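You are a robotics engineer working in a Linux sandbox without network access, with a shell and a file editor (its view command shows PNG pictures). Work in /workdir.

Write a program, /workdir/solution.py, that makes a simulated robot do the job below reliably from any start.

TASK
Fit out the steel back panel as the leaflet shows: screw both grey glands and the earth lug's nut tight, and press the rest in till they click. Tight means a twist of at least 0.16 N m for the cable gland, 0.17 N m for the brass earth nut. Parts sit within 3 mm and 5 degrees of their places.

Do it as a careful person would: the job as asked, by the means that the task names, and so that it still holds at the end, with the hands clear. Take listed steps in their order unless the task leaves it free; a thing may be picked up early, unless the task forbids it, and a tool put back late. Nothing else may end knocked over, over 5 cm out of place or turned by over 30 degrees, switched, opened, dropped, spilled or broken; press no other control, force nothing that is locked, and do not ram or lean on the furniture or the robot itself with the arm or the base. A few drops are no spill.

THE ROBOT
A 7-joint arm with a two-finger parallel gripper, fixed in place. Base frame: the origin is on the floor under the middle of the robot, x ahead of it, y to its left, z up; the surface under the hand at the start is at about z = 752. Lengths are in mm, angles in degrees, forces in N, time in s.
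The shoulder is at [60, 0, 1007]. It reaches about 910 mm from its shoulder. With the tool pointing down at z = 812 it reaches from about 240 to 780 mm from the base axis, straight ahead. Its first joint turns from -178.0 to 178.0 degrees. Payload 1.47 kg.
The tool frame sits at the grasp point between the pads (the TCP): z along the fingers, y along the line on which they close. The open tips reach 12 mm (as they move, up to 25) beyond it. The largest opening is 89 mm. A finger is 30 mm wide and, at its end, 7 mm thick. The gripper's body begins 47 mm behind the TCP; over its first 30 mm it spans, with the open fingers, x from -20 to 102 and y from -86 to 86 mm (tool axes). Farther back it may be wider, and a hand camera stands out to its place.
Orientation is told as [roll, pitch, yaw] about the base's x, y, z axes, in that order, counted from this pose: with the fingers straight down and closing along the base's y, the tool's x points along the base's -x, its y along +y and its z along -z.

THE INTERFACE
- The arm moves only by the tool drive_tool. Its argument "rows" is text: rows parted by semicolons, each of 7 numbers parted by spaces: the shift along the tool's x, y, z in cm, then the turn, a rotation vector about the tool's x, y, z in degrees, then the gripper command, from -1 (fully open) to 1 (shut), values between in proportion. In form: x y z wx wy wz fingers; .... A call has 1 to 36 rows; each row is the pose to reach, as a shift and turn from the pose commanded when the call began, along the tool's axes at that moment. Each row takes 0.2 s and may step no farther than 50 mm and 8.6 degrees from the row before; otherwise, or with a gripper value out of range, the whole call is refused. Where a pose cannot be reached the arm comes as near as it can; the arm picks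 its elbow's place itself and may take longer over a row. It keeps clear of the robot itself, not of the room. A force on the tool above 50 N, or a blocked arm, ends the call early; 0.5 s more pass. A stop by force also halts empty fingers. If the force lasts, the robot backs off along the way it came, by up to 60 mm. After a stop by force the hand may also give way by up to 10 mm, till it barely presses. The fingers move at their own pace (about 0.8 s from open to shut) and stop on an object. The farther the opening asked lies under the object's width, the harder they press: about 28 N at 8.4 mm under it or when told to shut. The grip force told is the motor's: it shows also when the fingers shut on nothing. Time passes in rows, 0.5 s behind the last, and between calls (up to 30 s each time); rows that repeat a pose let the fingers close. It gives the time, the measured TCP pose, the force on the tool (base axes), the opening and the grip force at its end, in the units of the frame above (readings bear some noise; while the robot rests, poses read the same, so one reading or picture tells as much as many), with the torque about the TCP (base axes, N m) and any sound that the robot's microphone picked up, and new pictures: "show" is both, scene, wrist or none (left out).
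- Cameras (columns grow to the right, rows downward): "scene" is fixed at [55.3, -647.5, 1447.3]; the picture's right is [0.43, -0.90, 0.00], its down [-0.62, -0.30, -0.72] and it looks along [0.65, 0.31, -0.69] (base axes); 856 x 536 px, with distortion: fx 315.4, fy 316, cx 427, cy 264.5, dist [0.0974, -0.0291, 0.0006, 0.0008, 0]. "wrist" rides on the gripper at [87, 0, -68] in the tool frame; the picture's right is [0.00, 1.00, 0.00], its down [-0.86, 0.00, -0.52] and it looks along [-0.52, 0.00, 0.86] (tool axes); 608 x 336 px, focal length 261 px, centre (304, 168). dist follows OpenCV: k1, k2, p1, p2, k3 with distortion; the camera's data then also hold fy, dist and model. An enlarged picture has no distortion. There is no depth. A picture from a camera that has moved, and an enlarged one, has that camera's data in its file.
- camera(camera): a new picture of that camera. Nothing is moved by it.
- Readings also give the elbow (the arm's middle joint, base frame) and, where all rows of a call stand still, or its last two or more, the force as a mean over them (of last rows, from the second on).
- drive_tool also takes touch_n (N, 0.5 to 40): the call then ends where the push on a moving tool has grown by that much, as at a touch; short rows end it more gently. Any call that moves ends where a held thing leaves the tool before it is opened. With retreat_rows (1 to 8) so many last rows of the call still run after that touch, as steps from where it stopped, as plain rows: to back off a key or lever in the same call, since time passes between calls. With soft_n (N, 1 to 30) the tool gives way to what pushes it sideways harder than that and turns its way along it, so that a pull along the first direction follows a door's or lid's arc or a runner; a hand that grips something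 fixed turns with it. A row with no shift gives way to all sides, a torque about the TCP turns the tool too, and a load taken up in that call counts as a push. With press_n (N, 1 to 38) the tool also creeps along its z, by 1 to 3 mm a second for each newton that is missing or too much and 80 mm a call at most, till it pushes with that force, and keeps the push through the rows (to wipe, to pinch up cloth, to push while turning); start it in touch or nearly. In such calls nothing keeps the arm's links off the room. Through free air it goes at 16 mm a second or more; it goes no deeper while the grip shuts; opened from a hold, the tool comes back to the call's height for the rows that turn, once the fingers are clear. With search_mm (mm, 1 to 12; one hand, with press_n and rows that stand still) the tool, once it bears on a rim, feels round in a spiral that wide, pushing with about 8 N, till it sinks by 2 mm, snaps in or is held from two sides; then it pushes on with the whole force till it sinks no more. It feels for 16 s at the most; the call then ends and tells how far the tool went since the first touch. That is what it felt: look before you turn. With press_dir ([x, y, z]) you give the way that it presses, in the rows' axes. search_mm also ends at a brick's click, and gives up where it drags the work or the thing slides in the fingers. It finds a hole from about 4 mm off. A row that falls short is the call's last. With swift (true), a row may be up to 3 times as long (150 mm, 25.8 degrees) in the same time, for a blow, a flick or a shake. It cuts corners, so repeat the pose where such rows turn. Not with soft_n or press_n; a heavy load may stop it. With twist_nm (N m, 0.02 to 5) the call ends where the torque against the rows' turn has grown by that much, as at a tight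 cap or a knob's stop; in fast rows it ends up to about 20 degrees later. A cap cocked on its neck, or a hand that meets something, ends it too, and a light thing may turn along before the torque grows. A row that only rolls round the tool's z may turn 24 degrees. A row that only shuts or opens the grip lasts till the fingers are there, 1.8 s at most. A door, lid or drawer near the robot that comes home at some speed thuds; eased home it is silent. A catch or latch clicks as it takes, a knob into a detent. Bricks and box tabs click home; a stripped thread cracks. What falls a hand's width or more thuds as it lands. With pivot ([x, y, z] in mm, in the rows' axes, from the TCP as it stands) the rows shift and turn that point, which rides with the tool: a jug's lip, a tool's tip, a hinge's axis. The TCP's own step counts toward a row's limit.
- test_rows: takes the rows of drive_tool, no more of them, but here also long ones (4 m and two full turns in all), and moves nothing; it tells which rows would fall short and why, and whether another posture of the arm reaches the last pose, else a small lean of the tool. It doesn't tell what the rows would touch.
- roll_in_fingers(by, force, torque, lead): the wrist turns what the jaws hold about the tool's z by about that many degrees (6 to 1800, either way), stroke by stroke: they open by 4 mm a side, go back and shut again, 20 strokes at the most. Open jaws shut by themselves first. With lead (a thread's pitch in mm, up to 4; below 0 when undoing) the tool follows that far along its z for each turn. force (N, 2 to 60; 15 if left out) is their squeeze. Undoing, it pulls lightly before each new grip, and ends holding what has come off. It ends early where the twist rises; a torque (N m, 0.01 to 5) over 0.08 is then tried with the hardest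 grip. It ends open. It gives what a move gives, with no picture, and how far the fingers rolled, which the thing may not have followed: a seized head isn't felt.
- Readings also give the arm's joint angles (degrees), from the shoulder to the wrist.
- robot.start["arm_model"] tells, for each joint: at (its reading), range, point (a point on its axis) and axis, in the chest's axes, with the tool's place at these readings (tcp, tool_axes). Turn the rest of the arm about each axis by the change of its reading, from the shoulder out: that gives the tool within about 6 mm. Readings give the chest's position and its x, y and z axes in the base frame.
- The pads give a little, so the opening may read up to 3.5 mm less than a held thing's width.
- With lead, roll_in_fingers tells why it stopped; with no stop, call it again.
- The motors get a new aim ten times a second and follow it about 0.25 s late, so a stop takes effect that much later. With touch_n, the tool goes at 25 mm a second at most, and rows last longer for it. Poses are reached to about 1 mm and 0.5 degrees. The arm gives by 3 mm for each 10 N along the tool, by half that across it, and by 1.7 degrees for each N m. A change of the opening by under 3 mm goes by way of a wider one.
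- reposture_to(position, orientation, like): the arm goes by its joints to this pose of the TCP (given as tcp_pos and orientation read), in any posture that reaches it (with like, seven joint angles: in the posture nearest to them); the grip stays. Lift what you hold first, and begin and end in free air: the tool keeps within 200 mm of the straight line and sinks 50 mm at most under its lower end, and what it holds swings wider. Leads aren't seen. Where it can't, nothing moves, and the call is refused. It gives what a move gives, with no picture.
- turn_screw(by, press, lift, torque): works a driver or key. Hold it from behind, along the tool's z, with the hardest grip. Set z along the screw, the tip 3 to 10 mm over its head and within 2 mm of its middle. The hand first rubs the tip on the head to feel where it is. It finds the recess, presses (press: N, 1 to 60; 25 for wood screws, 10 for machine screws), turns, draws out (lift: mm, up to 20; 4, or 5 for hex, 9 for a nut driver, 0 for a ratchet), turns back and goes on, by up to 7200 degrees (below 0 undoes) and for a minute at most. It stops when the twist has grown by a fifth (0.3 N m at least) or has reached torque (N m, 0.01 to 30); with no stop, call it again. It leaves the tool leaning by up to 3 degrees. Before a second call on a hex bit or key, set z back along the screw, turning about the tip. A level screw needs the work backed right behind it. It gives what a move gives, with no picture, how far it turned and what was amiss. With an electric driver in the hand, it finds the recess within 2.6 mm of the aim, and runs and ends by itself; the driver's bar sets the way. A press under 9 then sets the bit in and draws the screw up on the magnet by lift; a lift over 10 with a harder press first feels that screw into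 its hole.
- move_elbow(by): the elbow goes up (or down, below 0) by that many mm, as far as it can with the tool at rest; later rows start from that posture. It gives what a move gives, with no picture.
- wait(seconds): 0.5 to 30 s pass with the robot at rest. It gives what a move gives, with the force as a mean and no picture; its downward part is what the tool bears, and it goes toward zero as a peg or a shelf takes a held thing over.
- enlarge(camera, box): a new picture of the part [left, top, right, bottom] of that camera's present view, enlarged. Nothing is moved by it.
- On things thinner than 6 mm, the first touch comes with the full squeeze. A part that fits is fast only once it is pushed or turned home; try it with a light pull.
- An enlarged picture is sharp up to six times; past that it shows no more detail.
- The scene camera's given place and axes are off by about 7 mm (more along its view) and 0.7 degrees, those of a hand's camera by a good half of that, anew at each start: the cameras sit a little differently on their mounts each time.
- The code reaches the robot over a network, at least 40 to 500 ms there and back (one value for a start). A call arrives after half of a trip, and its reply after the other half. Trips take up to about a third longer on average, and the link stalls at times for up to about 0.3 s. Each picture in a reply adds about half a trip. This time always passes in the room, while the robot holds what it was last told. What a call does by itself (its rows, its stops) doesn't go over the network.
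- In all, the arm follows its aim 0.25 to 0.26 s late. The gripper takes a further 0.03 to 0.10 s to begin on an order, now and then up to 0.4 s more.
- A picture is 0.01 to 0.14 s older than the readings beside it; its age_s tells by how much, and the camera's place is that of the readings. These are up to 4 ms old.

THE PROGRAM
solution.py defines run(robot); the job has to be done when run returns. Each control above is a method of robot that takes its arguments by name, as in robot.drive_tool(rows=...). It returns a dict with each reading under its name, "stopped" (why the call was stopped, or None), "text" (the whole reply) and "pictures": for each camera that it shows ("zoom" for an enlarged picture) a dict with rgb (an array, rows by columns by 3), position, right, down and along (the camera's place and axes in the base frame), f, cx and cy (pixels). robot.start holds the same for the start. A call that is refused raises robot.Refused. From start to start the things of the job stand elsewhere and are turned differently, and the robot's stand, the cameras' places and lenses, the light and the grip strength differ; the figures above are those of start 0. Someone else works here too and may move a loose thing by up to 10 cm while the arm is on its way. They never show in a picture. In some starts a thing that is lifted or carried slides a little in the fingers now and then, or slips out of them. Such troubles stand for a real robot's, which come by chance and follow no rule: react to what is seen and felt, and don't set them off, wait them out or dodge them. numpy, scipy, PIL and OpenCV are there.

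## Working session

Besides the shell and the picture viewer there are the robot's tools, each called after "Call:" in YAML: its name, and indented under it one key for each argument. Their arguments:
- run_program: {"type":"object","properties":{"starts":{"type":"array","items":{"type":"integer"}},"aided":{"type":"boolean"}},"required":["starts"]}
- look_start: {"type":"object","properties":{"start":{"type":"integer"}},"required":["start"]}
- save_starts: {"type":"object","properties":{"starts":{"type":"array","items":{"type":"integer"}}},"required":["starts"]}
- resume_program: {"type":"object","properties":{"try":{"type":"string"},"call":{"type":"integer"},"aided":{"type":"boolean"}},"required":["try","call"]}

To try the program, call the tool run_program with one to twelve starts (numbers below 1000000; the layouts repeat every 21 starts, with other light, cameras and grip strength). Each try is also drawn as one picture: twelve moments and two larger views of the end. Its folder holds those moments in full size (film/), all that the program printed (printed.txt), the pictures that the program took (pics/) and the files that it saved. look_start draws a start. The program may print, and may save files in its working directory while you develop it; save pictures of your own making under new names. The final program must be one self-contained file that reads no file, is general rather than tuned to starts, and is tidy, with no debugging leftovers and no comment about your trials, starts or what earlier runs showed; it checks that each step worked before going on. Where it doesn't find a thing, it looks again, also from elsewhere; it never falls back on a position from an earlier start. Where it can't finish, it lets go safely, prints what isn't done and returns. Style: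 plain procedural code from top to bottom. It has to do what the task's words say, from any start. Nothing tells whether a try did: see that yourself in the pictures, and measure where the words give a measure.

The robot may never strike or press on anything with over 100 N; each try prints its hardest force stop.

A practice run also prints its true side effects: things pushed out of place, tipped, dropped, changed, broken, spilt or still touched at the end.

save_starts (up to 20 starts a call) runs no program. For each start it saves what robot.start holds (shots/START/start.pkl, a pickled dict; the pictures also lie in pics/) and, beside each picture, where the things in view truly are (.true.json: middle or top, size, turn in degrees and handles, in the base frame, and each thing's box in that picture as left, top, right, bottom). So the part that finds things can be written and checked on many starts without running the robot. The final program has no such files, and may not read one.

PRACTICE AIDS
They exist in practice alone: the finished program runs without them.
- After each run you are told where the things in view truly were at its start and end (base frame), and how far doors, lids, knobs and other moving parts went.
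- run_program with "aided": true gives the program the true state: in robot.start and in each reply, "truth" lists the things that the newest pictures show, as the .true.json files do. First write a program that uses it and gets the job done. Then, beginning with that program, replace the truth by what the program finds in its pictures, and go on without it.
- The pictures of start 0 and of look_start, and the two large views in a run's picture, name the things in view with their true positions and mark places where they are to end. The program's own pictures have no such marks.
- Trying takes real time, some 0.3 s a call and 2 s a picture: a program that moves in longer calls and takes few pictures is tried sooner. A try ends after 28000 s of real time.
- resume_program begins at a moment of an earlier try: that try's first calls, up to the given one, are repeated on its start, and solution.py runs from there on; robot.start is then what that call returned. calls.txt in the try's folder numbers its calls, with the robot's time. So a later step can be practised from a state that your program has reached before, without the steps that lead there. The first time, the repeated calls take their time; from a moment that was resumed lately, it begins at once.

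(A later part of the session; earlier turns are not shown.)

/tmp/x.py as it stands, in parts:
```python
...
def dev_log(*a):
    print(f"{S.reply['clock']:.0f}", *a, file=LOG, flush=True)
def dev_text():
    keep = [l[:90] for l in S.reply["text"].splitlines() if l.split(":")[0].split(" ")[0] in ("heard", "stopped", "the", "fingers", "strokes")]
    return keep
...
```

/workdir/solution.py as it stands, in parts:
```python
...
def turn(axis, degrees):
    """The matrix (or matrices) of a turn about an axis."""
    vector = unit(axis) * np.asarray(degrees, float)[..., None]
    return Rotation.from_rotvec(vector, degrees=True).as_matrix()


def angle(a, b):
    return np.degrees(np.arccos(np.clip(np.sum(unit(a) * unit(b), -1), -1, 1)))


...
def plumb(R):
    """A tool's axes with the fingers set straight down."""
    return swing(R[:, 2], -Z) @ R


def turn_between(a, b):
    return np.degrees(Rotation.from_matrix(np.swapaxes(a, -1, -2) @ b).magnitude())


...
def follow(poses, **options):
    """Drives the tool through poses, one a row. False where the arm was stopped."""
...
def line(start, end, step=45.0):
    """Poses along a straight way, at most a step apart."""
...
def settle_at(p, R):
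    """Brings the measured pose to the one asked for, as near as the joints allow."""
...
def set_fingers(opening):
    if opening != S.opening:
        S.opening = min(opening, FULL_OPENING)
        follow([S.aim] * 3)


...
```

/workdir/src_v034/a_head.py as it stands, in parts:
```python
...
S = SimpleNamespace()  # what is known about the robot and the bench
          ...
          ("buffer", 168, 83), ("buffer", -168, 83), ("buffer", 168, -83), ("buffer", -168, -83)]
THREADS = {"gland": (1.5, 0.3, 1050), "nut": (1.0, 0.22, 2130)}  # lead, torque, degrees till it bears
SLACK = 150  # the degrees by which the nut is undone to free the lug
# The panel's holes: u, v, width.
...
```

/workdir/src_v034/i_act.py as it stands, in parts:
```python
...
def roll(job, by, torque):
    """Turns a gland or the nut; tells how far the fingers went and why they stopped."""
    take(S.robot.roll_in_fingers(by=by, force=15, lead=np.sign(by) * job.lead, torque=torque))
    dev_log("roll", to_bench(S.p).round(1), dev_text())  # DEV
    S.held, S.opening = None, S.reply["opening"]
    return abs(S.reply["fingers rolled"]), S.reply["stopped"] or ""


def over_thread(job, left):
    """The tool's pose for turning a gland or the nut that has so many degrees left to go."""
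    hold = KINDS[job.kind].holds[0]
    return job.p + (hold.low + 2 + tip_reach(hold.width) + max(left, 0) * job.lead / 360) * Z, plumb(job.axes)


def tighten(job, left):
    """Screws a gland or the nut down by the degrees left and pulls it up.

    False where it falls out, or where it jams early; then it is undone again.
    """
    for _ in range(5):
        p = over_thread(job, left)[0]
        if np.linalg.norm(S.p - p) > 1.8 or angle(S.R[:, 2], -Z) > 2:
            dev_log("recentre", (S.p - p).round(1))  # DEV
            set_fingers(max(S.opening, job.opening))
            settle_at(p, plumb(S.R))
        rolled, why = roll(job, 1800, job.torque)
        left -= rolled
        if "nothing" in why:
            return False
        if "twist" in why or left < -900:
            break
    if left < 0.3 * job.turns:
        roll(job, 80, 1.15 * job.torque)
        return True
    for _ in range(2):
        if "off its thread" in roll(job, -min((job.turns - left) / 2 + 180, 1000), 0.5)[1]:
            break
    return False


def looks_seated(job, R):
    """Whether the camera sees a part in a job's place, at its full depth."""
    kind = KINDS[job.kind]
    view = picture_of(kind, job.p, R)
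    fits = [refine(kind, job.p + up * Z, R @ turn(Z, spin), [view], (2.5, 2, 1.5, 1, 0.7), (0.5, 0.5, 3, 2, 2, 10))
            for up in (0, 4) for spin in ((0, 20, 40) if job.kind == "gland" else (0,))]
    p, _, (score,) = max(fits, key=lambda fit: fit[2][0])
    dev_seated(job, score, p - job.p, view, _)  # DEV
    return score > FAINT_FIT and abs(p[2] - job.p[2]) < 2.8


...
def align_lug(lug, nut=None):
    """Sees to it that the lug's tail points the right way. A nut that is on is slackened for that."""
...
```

```bash
cd /workdir && cat src/b_arm.py && cat lg.sh an.sh && ls runs | tail -20
```

```text
# ---------------------------------------------------------------- geometry

def unit(v):
    v = np.asarray(v, float)
    return v / np.maximum(np.linalg.norm(v, axis=-1, keepdims=True), 1e-9)


def turn(axis, degrees):
    """The matrix (or matrices) of a turn about an axis."""
    vector = unit(axis) * np.asarray(degrees, float)[..., None]
    return Rotation.from_rotvec(vector, degrees=True).as_matrix()


def angle(a, b):
    return np.degrees(np.arccos(np.clip(np.sum(unit(a) * unit(b), -1), -1, 1)))


def swing(a, b):
    """The smallest turn that takes the direction a to the direction b."""
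    axis = np.cross(a, b)
    if np.linalg.norm(axis) < 1e-7:
        axis = np.cross(a, X if abs(unit(a)[0]) < 0.9 else Y)
    return turn(axis, angle(a, b))


def plumb(R):
    """A tool's axes with the fingers set straight down."""
    return swing(R[:, 2], -Z) @ R


def turn_between(a, b):
    return np.degrees(Rotation.from_matrix(np.swapaxes(a, -1, -2) @ b).magnitude())


def azimuth(p):
    """The bearing of a point from the arm's first joint."""
    p = np.asarray(p)
    return np.degrees(np.arctan2(p[..., 1] - S.shoulder[1], p[..., 0] - S.shoulder[0]))


def on_bench(u, v, h=0.0):
    """Bench frame (u along the panel, v towards the wall, h above the mat) to base frame."""
    return S.origin + np.stack(np.broadcast_arrays(u, v, h), -1) @ S.axes.T


def to_bench(p):
    return (np.asarray(p) - S.origin) @ S.axes


# ---------------------------------------------------------------- the arm

def forward(q):
    """Tool poses, joint axes and points on them, for rows of joint angles."""
    model = S.robot.start["arm_model"]
    R = np.tile(np.array(S.robot.start["chest axes"]).T, (len(q), 1, 1))
    t = np.tile(np.array(S.robot.start["chest position"]), (len(q), 1))
    axes, points = [], []
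    for j, (axis, point) in enumerate(zip(unit(model["axis"]), np.array(model["point"]))):
        axes.append(R @ axis)
        points.append(R @ point + t)
        R = R @ turn(axis, q[:, j] - model["at"][j])
        t = points[-1] - R @ point
    return (R @ np.array(model["tcp"]) + t, R @ np.array(model["tool_axes"]).T,
            np.stack(axes, 1), np.stack(points, 1))


def off_pose(q, p, R):
    """How far postures leave the tool from poses, and how each free joint moves it."""
    at, axes_at, axes, points = forward(q)
    miss = np.hstack([(p - at) / 300, Rotation.from_matrix(R @ axes_at.transpose(0, 2, 1)).as_rotvec()])
    return miss, np.concatenate([np.cross(axes, at[:, None] - points) / 300, axes], 2)[:, FREE_JOINTS]


def within_range(q):
    return np.all((q >= JOINT_LOW) & (q <= JOINT_HIGH), 1)


def inverse(p, R):
    """Joint angles with the elbow up for tool poses, and which of them are safely in reach."""
    p, R = np.reshape(p, (-1, 3)), np.reshape(R, (-1, 3, 3))
    q = np.tile([0.0, 15, 0, 100, 0, 65, 0], (len(p), 1))
    q[:, 0] = azimuth(p - 240 * R[:, :, 2])
    q[:, 6] = (q[:, 0] - np.degrees(np.arctan2(-R[:, 0, 1], R[:, 1, 1]))) % 360 - 180
    for _ in range(30):
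        miss, J = off_pose(q, p, R)
        if np.abs(miss).max() < 1e-4:
            break
        step = np.linalg.solve(J @ J.transpose(0, 2, 1) + 5e-4 * np.eye(6), J @ miss[..., None])[..., 0]
        q[:, FREE_JOINTS] += np.degrees(step / np.maximum(1, np.abs(step).max(1, keepdims=True) / 0.5))
    q[:, 6] = (q[:, 6] + 180) % 360 - 180
    return q, within_range(q) & (np.abs(miss).max(1) < 2e-3)


def steer(way, p, R):
    """Postures that bring the tool to poses, giving way in its turn so as to stay near the postures of a way."""
    q, weights = way.copy(), np.array([400, 400, 400, 1, 1, 1])
    for _ in range(12):
        miss, J = off_pose(q, p, R)
        pull = J * weights @ miss[..., None] + 0.05 * np.radians(way - q)[:, FREE_JOINTS, None]
        step = np.linalg.solve(J * weights @ J.transpose(0, 2, 1) + 0.05 * np.eye(6), pull)[..., 0]
        q[:, FREE_JOINTS] += np.degrees(step / np.maximum(1, np.abs(step).max(1, keepdims=True) / 0.3))
    return q


def tip_reach(opening):
    """How far the finger tips stand beyond the TCP."""
    return np.sqrt(55.4 ** 2 - (opening / 2 - 8.5) ** 2) - 30.1


def take(reply, aim=None):
    """Keeps a reply's readings, and the pose that the arm is now told to hold."""
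    S.reply = reply
    S.p = np.array(reply["tcp_pos"], float)
    S.R = Rotation.from_euler("xyz", reply["orientation"], degrees=True).as_matrix() @ DOWN
    close = aim and np.linalg.norm(aim[0] - S.p) < 3 and turn_between(aim[1], S.R) < 1.5
    S.aim = aim if close and not reply["stopped"] else (S.p, S.R)
    S.heard += [told[6:].strip() for told in reply["text"].splitlines() if told.startswith("heard:")]
    return reply


def follow(poses, **options):
    """Drives the tool through poses, one a row. False where the arm was stopped."""
    for first in range(0, len(poses), 36):
        p0, R0 = S.aim
        batch = poses[first:first + 36]
        rows = [np.r_[R0.T @ (p - p0) / 10, Rotation.from_matrix(R0.T @ R).as_rotvec(degrees=True),
                      1 - 2 * S.opening / FULL_OPENING] for p, R in batch]
        text = "; ".join(" ".join(f"{value:.4f}" for value in row) for row in rows)
        if take(S.robot.drive_tool(rows=text, **options), batch[-1])["stopped"]:
            return False
    return True


def line(start, end, step=45.0):
    """Poses along a straight way, at most a step apart."""
    vector = Rotation.from_matrix(start[1].T @ end[1]).as_rotvec()
    count = int(max(1, np.ceil(np.linalg.norm(end[0] - start[0]) / step),
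                    np.ceil(np.degrees(np.linalg.norm(vector)) / 8)))
    return [(start[0] + (end[0] - start[0]) * k / count,
             start[1] @ Rotation.from_rotvec(vector * k / count).as_matrix())
            for k in range(1, count + 1)]


def joined(poses):
    """Poses along the straight ways from each pose to the next."""
    return [pose for ends in zip(poses, poses[1:]) for pose in line(*ends, 30)]


def shift(by, step=45.0):
    """Moves the tool straight by a vector."""
    return follow(line(S.aim, (S.aim[0] + by, S.aim[1]), step))


def settle_at(p, R):
    """Brings the measured pose to the one asked for, as near as the joints allow."""
    for tolerance in (0.4, 0.5, 0.6, 0.7, 0.8):
        if np.linalg.norm(p - S.p) < tolerance and turn_between(R, S.R) < 0.6:
            break
        goal = (S.aim[0] + 0.7 * (p - S.p), R @ S.R.T @ S.aim[1])
        if not follow(line(S.aim, goal, 10) + [goal]):
            break


def set_fingers(opening):
    if opening != S.opening:
        S.opening = min(opening, FULL_OPENING)
        follow([S.aim] * 3)


def reposture(q):
    """Goes to a posture by the joints; where the robot plans no such move, by rows along the same way."""
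    places, axes = forward(np.linspace(S.reply["joint angles"], q, 25))[:2]
    orientation = Rotation.from_matrix(axes[-1] @ DOWN).as_euler("xyz", degrees=True)
    try:
        reply = S.robot.reposture_to(position=places[-1].tolist(), orientation=orientation.tolist(), like=q.tolist())
    except S.robot.Refused:
        dev_log("REFUSED", np.round(S.reply["joint angles"]), q.round())  # DEV
        return follow(joined([S.aim, *zip(places[1:], axes[1:])]))
    return not take(reply, (places[-1], axes[-1]))["stopped"]
# usage: sh lg.sh RUN from to
awk -v a=${2:-0} -v b=${3:-99999} '$1>=a && $1<=b' runs/$1/log.txt | grep -v -E "^[0-9]+ (at grasp \[-?0\.[0-9]? +-?0\.[0-9]? +-?0\.[0-9]? ?\] None|gripped|TRAVEL STOP|last look 0.[4-9]|seated\? [a-z ]+ 0.[2-9])" | awk '{k=$2; if((k=="REFUSED"||k=="NO") && last==k) next; last=k; print}' | sed -e "s/the tool went since the first touch: /went/" -e "s/'stopped in row 5: it sank and bears again.*/sank/" -e "s/stopped: the twist at the wrist rose to the torque asked for/TORQUE/" -e "s/truth [a-z ]* e/e/" -e 's/  */ /g' | cut -c1-${4:-150}
# anomalies of runs: sh an.sh RUN...
for r in "$@"; do echo "== $r"; grep -E "NOT DONE|LOST|NO WAY|NO LOW|CARRY|REFUSED|PUT HERE|grasp [a-z ]* None|dragged|TRAVEL|no views|eased|recentre|swung|LUG|press (22|34|14 6)|^[0-9]+ (heard|SURVEY|put)" runs/$r/log.txt | sed -e "s/SURVEY.*/SURVEY/" -e "s/ put .*/ put/" -e "s/REFUSED.*/REFUSED/" -e "s/ others.*//" -e "s/the tool went since the first touch: /went/" -e 's/  */ /g' | cut -c1-110 | tr '\n' '|'; echo; done
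034_start58
034_start59
034_start60
034_start61
034_start62
035_start63
035_start64
035_start65
035_start66
035_start67
035_start68
035_start69
035_start70
036_start49
036_start64
036_start68
037_start47
037_start49
037_start64
037_start68
```

```bash
cd /workdir && for d in runs/037_*; do echo == $d; grep -E "roll|wrench|YAW" $d/log.txt | cut -c1-230; done
```

```text
== runs/037_start47
302 roll [-155.7   -0.3   71.4] ['fingers rolled: 1090.0', 'strokes: 7']
378 roll [-156.    -0.9   68.3] ['fingers rolled: 1032.0', 'strokes: 8', 'stopped: the twist at the wrist rose to the torque asked for']
389 roll [-156.1   -0.8   68.2] ['fingers rolled: 2.0', 'strokes: 2', 'stopped: the twist at the wrist rose to the torque asked for']
430 YAW start None
452    hard roll 0.13 ['fingers rolled: 1.0', 'strokes: 2', 'stopped: the twist at the wrist rose to the torque asked for']
497 YAW roll 0.13 None []
520    hard roll 0.15 ['fingers rolled: 2.0', 'strokes: 2', 'stopped: the twist at the wrist rose to the torque asked for']
564 YAW roll 0.15 None []
586    hard roll 0.17 ['fingers rolled: 1.0', 'strokes: 2', 'stopped: the twist at the wrist rose to the torque asked for']
630 YAW roll 0.17 None []
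651    hard roll 0.19 ['fingers rolled: 2.0', 'strokes: 2', 'stopped: the twist at the wrist rose to the torque asked for']
694 YAW roll 0.19 None []
722    hard roll 0.22 ['fingers rolled: 60.0', 'strokes: 2']
738    hard roll 0.22 ['fingers rolled: 60.0', 'strokes: 2']
754    hard roll 0.22 ['fingers rolled: 60.0', 'strokes: 2']
797 YAW roll 0.22 None []
812    wrench 2 25 0.15 turned 13 [0.0, 0.04, -0.07] 21.6 stopped in row 12: the torque grew by the amount asked; the commanded pose is now the measured one
818    wrench 2 25 0.17 turned 13 [0.03, 0.01, -0.07] 21.9 stopped in row 13: the torque grew by the amount asked; the commanded pose is now the measured one
827    wrench 2 25 0.19 turned 14 [0.05, -0.03, -0.05] 21.4 stopped in row 13: the torque grew by the amount asked; the commanded pose is now the measured one
837    wrench 2 25 0.21 turned 15 [0.04, -0.04, 0.02] 21.5 stopped in row 14: the torque grew by the amount asked; the commanded pose is now the measured one
847    wrench 2 25 0.23 turned 15 [0.01, 0.01, -0.04] 22.3 stopped in row 13: the torque grew by the amount asked; the commanded pose is now the measured one
896 YAW slow None []
909    wrench 8 8 0.17 turned 14 [0.08, -0.02, -0.1] 21.7 stopped in row 8: the torque grew by the amount asked; the commanded pose is now the measured one
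919    wrench 8 8 0.19 turned 15 [-0.03, 0.0, -0.02] 22.1 stopped in row 9: the torque grew by the amount asked; the commanded pose is now the measured one
928    wrench 8 8 0.21 turned 16 [0.02, -0.03, 0.01] 21.7 stopped in row 9: the torque grew by the amount asked; the commanded pose is now the measured one
935    wrench 8 8 0.23 turned 17 [0.03, -0.04, -0.01] 22.3 stopped in row 9: the torque grew by the amount asked; the commanded pose is now the measured one
946    wrench 8 8 0.26 turned 64 [-0.04, 0.0, 0.05] 22.3 None
996 YAW mid None []
1009    wrench 23 3 0.17 turned 21 [-0.08, 0.02, 0.04] 21.9 stopped in row 8: the torque grew by the amount asked; the commanded pose is now the measured one
1017    wrench 23 3 0.19 turned 48 [-0.01, -0.02, -0.01] 21.4 stopped in row 8: the torque grew by the amount asked; the commanded pose is now the measured one
1026    wrench 23 3 0.21 turned 69 [-0.04, 0.01, -0.02] 22.3 None
1037    wrench 23 3 0.23 turned 69 [0.02, 0.02, -0.02] 21.4 None
1048    wrench 23 3 0.26 turned 69 [0.03, -0.04, -0.02] 21.7 None
1099 YAW fast None []
1120    hard roll 0.3 ['fingers rolled: 60.0', 'strokes: 1']
1127    hard roll 0.3 ['fingers rolled: 60.0', 'strokes: 1']
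1167 YAW roll 0.3 None []
== runs/037_start49
342 roll [-154.9    0.4   72.2] ['fingers rolled: 1050.0', 'strokes: 7']
419 roll [-154.     0.4   71. ] ['fingers rolled: 1071.0', 'strokes: 8', 'stopped: the twist at the wrist rose to the torque asked for']
430 roll [-154.     0.3   71. ] ['fingers rolled: 1.0', 'strokes: 2', 'stopped: the twist at the wrist rose to the torque asked for']
466 YAW start None
490    hard roll 0.13 ['fingers rolled: 2.0', 'strokes: 2', 'stopped: the twist at the wrist rose to the torque asked for']
533 YAW roll 0.13 None []
558    hard roll 0.15 ['fingers rolled: 2.0', 'strokes: 2', 'stopped: the twist at the wrist rose to the torque asked for']
596 YAW roll 0.15 None []
623    hard roll 0.17 ['fingers rolled: 11.0', 'strokes: 2', 'stopped: the twist at the wrist rose to the torque asked for']
660 YAW roll 0.17 None []
685    hard roll 0.19 ['fingers rolled: 60.0', 'strokes: 2']
722 YAW roll 0.19 None []
750    hard roll 0.22 ['fingers rolled: 60.0', 'strokes: 2']
766    hard roll 0.22 ['fingers rolled: 60.0', 'strokes: 2']
782    hard roll 0.22 ['fingers rolled: 47.0', 'strokes: 2', 'stopped: the twist at the wrist rose to the torque asked for']
822 YAW roll 0.22 None []
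836    wrench 2 25 0.15 turned 13 [-0.02, 0.03, -0.03] 19.8 stopped in row 13: the torque grew by the amount asked; the commanded pose is now the measured one
845    wrench 2 25 0.17 turned 13 [0.08, -0.01, -0.04] 19.8 stopped in row 13: the torque grew by the amount asked; the commanded pose is now the measured one
854    wrench 2 25 0.19 turned 15 [0.01, 0.02, -0.02] 20.3 stopped in row 13: the torque grew by the amount asked; the commanded pose is now the measured one
860    wrench 2 25 0.21 turned 16 [0.03, 0.02, -0.01] 19.5 stopped in row 14: the torque grew by the amount asked; the commanded pose is now the measured one
874    wrench 2 25 0.23 turned 50 [-0.09, -0.05, 0.16] 20.4 None
922 YAW slow None []
935    wrench 8 8 0.17 turned 16 [-0.04, -0.01, 0.02] 20.4 stopped in row 8: the torque grew by the amount asked; the commanded pose is now the measured one
941    wrench 8 8 0.19 turned 16 [0.03, -0.01, -0.05] 19.6 stopped in row 8: the torque grew by the amount asked; the commanded pose is now the measured one
948    wrench 8 8 0.21 turned 48 [0.07, 0.01, 0.03] 19.9 stopped in row 13: the torque grew by the amount asked; the commanded pose is now the measured one
960    wrench 8 8 0.23 turned 64 [-0.01, 0.02, 0.08] 19.8 None
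975    wrench 8 8 0.26 turned 64 [-0.04, -0.01, 0.04] 19.7 None
1025 YAW mid None []
1040    wrench 23 3 0.17 turned 24 [-0.12, 0.03, -0.06] 19.8 stopped in row 8: the torque grew by the amount asked; the commanded pose is now the measured one
1052    wrench 23 3 0.19 turned 49 [-0.01, 0.0, -0.07] 19.9 stopped in row 8: the torque grew by the amount asked; the commanded pose is now the measured one
1062    wrench 23 3 0.21 turned 69 [0.0, 0.0, -0.06] 20.1 None
1074    wrench 23 3 0.23 turned 69 [0.01, 0.02, -0.01] 19.9 None
1084    wrench 23 3 0.26 turned 69 [0.0, -0.02, 0.0] 20.2 None
1135 YAW fast None []
1154    hard roll 0.3 ['fingers rolled: 60.0', 'strokes: 1']
1161    hard roll 0.3 ['fingers rolled: 60.0', 'strokes: 1']
1196 YAW roll 0.3 None []
== runs/037_start64
430 roll [-155.1   -1.4   71.3] ['fingers rolled: 1090.0', 'strokes: 7']
505 roll [-155.1   -1.4   68.1] ['fingers rolled: 1031.0', 'strokes: 8', 'stopped: the twist at the wrist rose to the torque asked for']
516 roll [-154.8   -1.4   68.1] ['fingers rolled: 1.0', 'strokes: 2', 'stopped: the twist at the wrist rose to the torque asked for']
548 YAW start None
568    hard roll 0.13 ['fingers rolled: 2.0', 'strokes: 2', 'stopped: the twist at the wrist rose to the torque asked for']
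603 YAW roll 0.13 None []
625    hard roll 0.15 ['fingers rolled: 2.0', 'strokes: 2', 'stopped: the twist at the wrist rose to the torque asked for']
660 YAW roll 0.15 None []
678    hard roll 0.17 ['fingers rolled: 60.0', 'strokes: 1']
715 YAW roll 0.17 None []
742    hard roll 0.19 ['fingers rolled: 60.0', 'strokes: 3']
776 YAW roll 0.19 None []
792    hard roll 0.22 ['fingers rolled: 60.0', 'strokes: 1']
809    hard roll 0.22 ['fingers rolled: 60.0', 'strokes: 3']
825    hard roll 0.22 ['fingers rolled: 60.0', 'strokes: 3']
859 YAW roll 0.22 None []
869    wrench 2 25 0.15 turned 4 [-0.06, 0.03, -0.07] 20.0 stopped in row 9: the torque grew by the amount asked; the commanded pose is now the measured one
874    wrench 2 25 0.17 turned 6 [-0.01, 0.03, -0.08] 20.1 stopped in row 9: the torque grew by the amount asked; the commanded pose is now the measured one
882    wrench 2 25 0.19 turned 6 [-0.01, 0.01, -0.07] 20.1 stopped in row 9: the torque grew by the amount asked; the commanded pose is now the measured one
890    wrench 2 25 0.21 turned 7 [0.02, 0.06, -0.01] 20.1 stopped in row 9: the torque grew by the amount asked; the commanded pose is now the measured one
897    wrench 2 25 0.23 turned 8 [0.0, 0.03, 0.04] 19.9 stopped in row 10: the torque grew by the amount asked; the commanded pose is now the measured one
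934 YAW slow None []
945    wrench 8 8 0.17 turned 7 [0.02, 0.03, -0.02] 19.5 stopped in row 8: the torque grew by the amount asked; the commanded pose is now the measured one
953    wrench 8 8 0.19 turned 8 [-0.01, 0.0, 0.04] 19.5 stopped in row 8: the torque grew by the amount asked; the commanded pose is now the measured one
959    wrench 8 8 0.21 turned 7 [0.02, 0.0, 0.04] 19.6 stopped in row 8: the torque grew by the amount asked; the commanded pose is now the measured one
965    wrench 8 8 0.23 turned 64 [-0.06, -0.04, 0.03] 19.6 None
975    wrench 8 8 0.26 turned 64 [-0.04, -0.07, 0.06] 19.5 None
1016 YAW mid None []
1030    wrench 23 3 0.17 turned 12 [0.02, 0.05, -0.04] 19.9 stopped in row 7: the torque grew by the amount asked; the commanded pose is now the measured one
1038    wrench 23 3 0.19 turned 12 [0.04, 0.04, -0.1] 19.8 stopped in row 7: the torque grew by the amount asked; the commanded pose is now the measured one
1045    wrench 23 3 0.21 turned 38 [-0.01, -0.08, -0.03] 20.6 stopped in row 8: the torque grew by the amount asked; the commanded pose is now the measured one
1055    wrench 23 3 0.23 turned 66 [0.0, -0.02, -0.02] 19.3 stopped in row 8: the torque grew by the amount asked; the commanded pose is now the measured one
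1064    wrench 23 3 0.26 turned 69 [-0.07, -0.09, 0.19] 19.7 None
1106 YAW fast None []
1123    hard roll 0.3 ['fingers rolled: 60.0', 'strokes: 1']
1130    hard roll 0.3 ['fingers rolled: 60.0', 'strokes: 1']
1162 YAW roll 0.3 None []
== runs/037_start68
475 roll [-156.3   -0.8   72. ] ['fingers rolled: 1050.0', 'strokes: 7']
550 roll [-156.7   -0.9   69. ] ['fingers rolled: 1061.0', 'strokes: 8', 'stopped: the twist at the wrist rose to the torque asked for']
562 roll [-157.    -0.8   69. ] ['fingers rolled: 2.0', 'strokes: 2', 'stopped: the twist at the wrist rose to the torque asked for']
599 YAW start None
625    hard roll 0.13 ['fingers rolled: 2.0', 'strokes: 2', 'stopped: the twist at the wrist rose to the torque asked for']
665 YAW roll 0.13 None []
688    hard roll 0.15 ['fingers rolled: 2.0', 'strokes: 2', 'stopped: the twist at the wrist rose to the torque asked for']
728 YAW roll 0.15 None []
751    hard roll 0.17 ['fingers rolled: 2.0', 'strokes: 2', 'stopped: the twist at the wrist rose to the torque asked for']
791 YAW roll 0.17 None []
817    hard roll 0.19 ['fingers rolled: 2.0', 'strokes: 2', 'stopped: the twist at the wrist rose to the torque asked for']
857 YAW roll 0.19 None []
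880    hard roll 0.22 ['fingers rolled: 21.0', 'strokes: 2', 'stopped: the twist at the wrist rose to the torque asked for']
887    hard roll 0.22 ['fingers rolled: 60.0', 'strokes: 1']
902    hard roll 0.22 ['fingers rolled: 28.0', 'strokes: 2', 'stopped: the twist at the wrist rose to the torque asked for']
938 YAW roll 0.22 None []
952    wrench 2 25 0.15 turned 0 [-0.03, -0.02, -0.11] 28.1 stopped in row 7: the torque grew by the amount asked; the commanded pose is now the measured one
957    wrench 2 25 0.17 turned 0 [0.02, 0.04, -0.01] 27.8 stopped in row 7: the torque grew by the amount asked; the commanded pose is now the measured one
965    wrench 2 25 0.19 turned 0 [0.04, -0.03, -0.04] 28.0 stopped in row 7: the torque grew by the amount asked; the commanded pose is now the measured one
975    wrench 2 25 0.21 turned 1 [0.02, 0.01, -0.08] 27.6 stopped in row 7: the torque grew by the amount asked; the commanded pose is now the measured one
985    wrench 2 25 0.23 turned 22 [0.06, -0.08, 0.02] 27.4 stopped in row 17: the torque grew by the amount asked; the commanded pose is now the measured one
1031 YAW slow None []
1043    wrench 8 8 0.17 turned 0 [0.02, 0.0, -0.07] 28.1 stopped in row 7: the torque grew by the amount asked; the commanded pose is now the measured one
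1050    wrench 8 8 0.19 turned 21 [0.06, -0.05, -0.1] 28.0 stopped in row 9: the torque grew by the amount asked; the commanded pose is now the measured one
1058    wrench 8 8 0.21 turned 21 [-0.03, 0.03, 0.02] 27.9 stopped in row 9: the torque grew by the amount asked; the commanded pose is now the measured one
1066    wrench 8 8 0.23 turned 21 [0.03, 0.0, -0.08] 28.0 stopped in row 9: the torque grew by the amount asked; the commanded pose is now the measured one
1074    wrench 8 8 0.26 turned 23 [-0.04, 0.03, -0.04] 28.1 stopped in row 9: the torque grew by the amount asked; the commanded pose is now the measured one
1118 YAW mid None []
1134    wrench 23 3 0.17 turned 4 [-0.06, -0.05, -0.08] 28.2 stopped in row 7: the torque grew by the amount asked; the commanded pose is now the measured one
1141    wrench 23 3 0.19 turned 16 [-0.03, -0.06, -0.12] 27.9 stopped in row 8: the torque grew by the amount asked; the commanded pose is now the measured one
1148    wrench 23 3 0.21 turned 25 [-0.11, 0.0, -0.05] 27.7 stopped in row 8: the torque grew by the amount asked; the commanded pose is now the measured one
1160    wrench 23 3 0.23 turned 20 [-0.02, 0.0, 0.07] 28.3 stopped in row 8: the torque grew by the amount asked; the commanded pose is now the measured one
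1167    wrench 23 3 0.26 turned 25 [0.03, 0.03, -0.05] 27.9 stopped in row 7: the torque grew by the amount asked; the commanded pose is now the measured one
1214 YAW fast None []
1232    hard roll 0.3 ['fingers rolled: 60.0', 'strokes: 1']
1248    hard roll 0.3 ['fingers rolled: 60.0', 'strokes: 2']
1285 YAW roll 0.3 None []
```

```bash
cd /workdir && for d in runs/0{19,22,23,24,28,30,31}_*; do [ -f $d/log.txt ] && echo $d $(grep gripped $d/log.txt | head -3 | awk '{print $4}'); done; grep -h " roll " runs/031_start49/log.txt runs/031_start47/log.txt | cut -c1-200
```

```text
runs/019_start12 28.1 28.0 27.8
runs/019_start14 22.4 23.3 23.1
runs/019_start16 27.9 28.1 27.9
runs/019_start18 24.7 24.4 24.7
runs/019_start19 28.3 27.5 27.9
runs/019_start3 25.9 25.4 25.9
runs/019_start4 28.2 28.1 27.6
runs/019_start9 22.5 22.9 22.5
runs/022_start0 27.8 28.4 28.1
runs/022_start1 27.5 27.6 27.8
runs/022_start14 22.6 22.8 22.8
runs/022_start2 24.2 23.8 23.6
runs/022_start5 27.5 22.4 27.8
runs/022_start6 28.1 27.7 27.9
runs/022_start7 26.4 25.6 25.2
runs/022_start9 23.0 23.4 22.8
runs/023_start0 28.4 28.2 28.2
runs/023_start10 27.8 28.3 28.0
runs/023_start11 27.9 28.3 27.8
runs/023_start13 27.3 27.5 28.2
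runs/023_start2 23.3 24.1 23.9
runs/023_start5 28.4 27.8 27.9
runs/023_start6 28.6 27.6 28.1
runs/023_start8 22.2 22.1 22.1
runs/024_start1 27.7
runs/024_start24 25.0 24.9 25.0
runs/024_start25 20.8 21.3 21.0
runs/024_start33 27.8 28.2 28.2
runs/024_start36 24.7 23.7 23.6
runs/024_start38 27.8 27.6 27.9
runs/024_start7 26.0 25.7 25.6
runs/024_start9 22.8 23.0 23.3
runs/028_start20 27.6 27.9 27.8
runs/028_start22 21.8 22.0 21.6
runs/028_start23 28.1 28.2 28.0
runs/028_start26 27.5 27.6 27.2
runs/028_start27 25.3 25.2 25.8
runs/028_start28 28.0 27.9 28.4
runs/028_start29 28.0 28.0 27.3
runs/028_start30 27.9 27.8 27.7
runs/030_start20 27.8 27.8 27.5
runs/030_start30 27.7 28.4 27.7
runs/030_start32 28.3 27.9 28.4
runs/030_start42 22.3 27.9 28.0
runs/030_start45 27.9 27.6 27.3
runs/030_start46 23.7 24.1 24.0
runs/030_start54 26.6 25.4 25.7
runs/030_start57 28.0 27.9 27.9
runs/031_start43 28.4 27.9 27.4
runs/031_start44 23.0 22.5 22.7
runs/031_start47 22.3 22.1 21.7
runs/031_start48 27.9 27.3 28.1
runs/031_start49 20.1 19.5 20.0
runs/031_start50 28.0 28.2 27.6
runs/031_start51 27.9 27.6 28.1
runs/031_start53 28.1 28.5 28.1
278 roll [112.4 -61.7  65.1] ['fingers rolled: 1050.0', 'strokes: 7']
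299 roll [112.2 -62.1  64.7] ['fingers rolled: 11.0', 'strokes: 2', 'stopped: the twist at the wrist rose to the torque asked for']
311 roll [112.2 -61.7  64.7] ['fingers rolled: 1.0', 'strokes: 2', 'stopped: the twist at the wrist rose to the torque asked for']
495 roll [ 48.  -61.5  65.8] ['fingers rolled: 1040.0', 'strokes: 7']
516 roll [ 48.  -61.2  65.6] ['fingers rolled: 21.0', 'strokes: 2', 'stopped: the twist at the wrist rose to the torque asked for']
528 roll [ 48.  -60.8  65.6] ['fingers rolled: 1.0', 'strokes: 2', 'stopped: the twist at the wrist rose to the torque asked for']
1312 roll [-154.8    0.5   71.7] ['fingers rolled: 1050.0', 'strokes: 7']
1381 roll [-154.5    0.6   69.1] ['fingers rolled: 1120.0', 'strokes: 7']
1439 roll [-154.     1.    68.3] ['fingers rolled: 439.0', 'strokes: 7', 'stopped: the twist at the wrist rose to the torque asked for']
1448 roll [-154.5    1.1   68. ] ['fingers rolled: 80.0', 'strokes: 2']
214 roll [111.2 -61.9  66.7] ['fingers rolled: 1050.0', 'strokes: 7']
236 roll [110.6 -61.5  66.8] ['fingers rolled: 27.0', 'strokes: 2', 'stopped: the twist at the wrist rose to the torque asked for']
248 roll [110.1 -61.3  66.9] ['fingers rolled: 1.0', 'strokes: 2', 'stopped: the twist at the wrist rose to the torque asked for']
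368 roll [ 47.1 -62.1  66.3] ['fingers rolled: 1030.0', 'strokes: 7']
390 roll [ 47.6 -62.4  66.2] ['fingers rolled: 31.0', 'strokes: 2', 'stopped: the twist at the wrist rose to the torque asked for']
402 roll [ 47.2 -62.1  66.2] ['fingers rolled: 1.0', 'strokes: 2', 'stopped: the twist at the wrist rose to the torque asked for']
1330 roll [-155.1   -0.5   71. ] ['fingers rolled: 1050.0', 'strokes: 7']
1398 roll [-1.557e+02  1.000e-01  6.890e+01] ['fingers rolled: 1110.0', 'strokes: 7']
1418 roll [-155.7    0.3   69. ] ['fingers rolled: 11.0', 'strokes: 2', 'stopped: the twist at the wrist rose to the torque asked for']
1426 roll [-1.546e+02 -1.000e-01  6.890e+01] ['fingers rolled: 80.0', 'strokes: 2']
```

```bash
cd /workdir && python3 - <<'E'
import re
p='src/a_head.py'; s=open(p).read()
s=s.replace('''THREADS = {"gland": (1.5, 0.3, 1050), "nut": (1.0, 0.22, 2130)}  # lead, torque, degrees till it bears
''','''THREADS = {"gland": (1.5, 0.34, 1050), "nut": (1.0, 0.25, 2130)}  # lead, torque aimed at, degrees till it bears
TIGHT = 0.19  # the least torque that will do, where the pads hold no more
''')
open(p,'w').write(s)
p='src/i_act.py'; s=open(p).read()
a=s.index('def tighten(job, left):'); b=s.index('def looks_seated')
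s=s[:a]+'''def pull_up(job):
    """Twists a gland or the nut slowly with the hardest grip; tells whether it is felt to be tight."""
    p, R = over_thread(job, 0)[0], plumb(S.R) @ turn(Z, -60 * (S.reply["joint angles"][6] > 100))
    for torque in (job.torque, TIGHT, TIGHT):
        set_fingers(max(S.opening, job.opening))
        follow(line(S.aim, (p, R)))
        settle_at(p, R)
        S.opening = 0
        follow([S.aim] * 5 + [(S.aim[0], S.aim[1] @ spin) for spin in turn(Z, np.arange(2, 61, 2))], twist_nm=torque)
        dev_log("pull up", torque, round(turn_between(R, S.R)), S.reply["opening"], S.reply["grip_force"], S.reply["ft_force"], S.reply["moment"], S.reply["joint angles"][6], dev_text())  # DEV
        if "torque" in (S.reply["stopped"] or ""):
            return True
    return False


def tighten(job, left):
    """Screws a gland or the nut down by the degrees left and pulls it up.

    False where it falls out, jams early or doesn't get tight; then it is undone again.
    """
    for _ in range(5):
        p = over_thread(job, left)[0]
        if np.linalg.norm(S.p - p) > 1.8 or angle(S.R[:, 2], -Z) > 2:
            dev_log("recentre", (S.p - p).round(1))  # DEV
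            set_fingers(max(S.opening, job.opening))
            settle_at(p, plumb(S.R))
        rolled, why = roll(job, 1800, 0.6 * job.torque)
        left -= rolled
        if "nothing" in why:
            return False
        if "twist" in why and left > 0.3 * job.turns:
            break
        if ("twist" in why or left < -200) and pull_up(job):
            return True
    for _ in range(2):
        if "off its thread" in roll(job, -min((job.turns - left) / 2 + 180, 1000), 0.5)[1]:
            break
    return False


'''+s[b:]
open(p,'w').write(s)
E
cat > x_pull.py <<'E'

def dev_jobs(jobs):
    return [jobs[0], jobs[1], jobs[11], jobs[12]]
_do_all = do_all
def do_all(jobs):
    _do_all(jobs)
    lug, nut = jobs[2:]
    global lug_turn
    real, fake = lug_turn, [4.0]
    def lug_turn(job):
        t = real(job)
        return fake.pop() if fake else t
    dev_log("FORCED ALIGN", align_lug(lug, nut))
E
cat devlog.py x_pull.py > /tmp/x.py; sh mk.sh /tmp/x.py; python3 -c "import ast;ast.parse(open('solution.py').read())"
```

```text
(no output)
```

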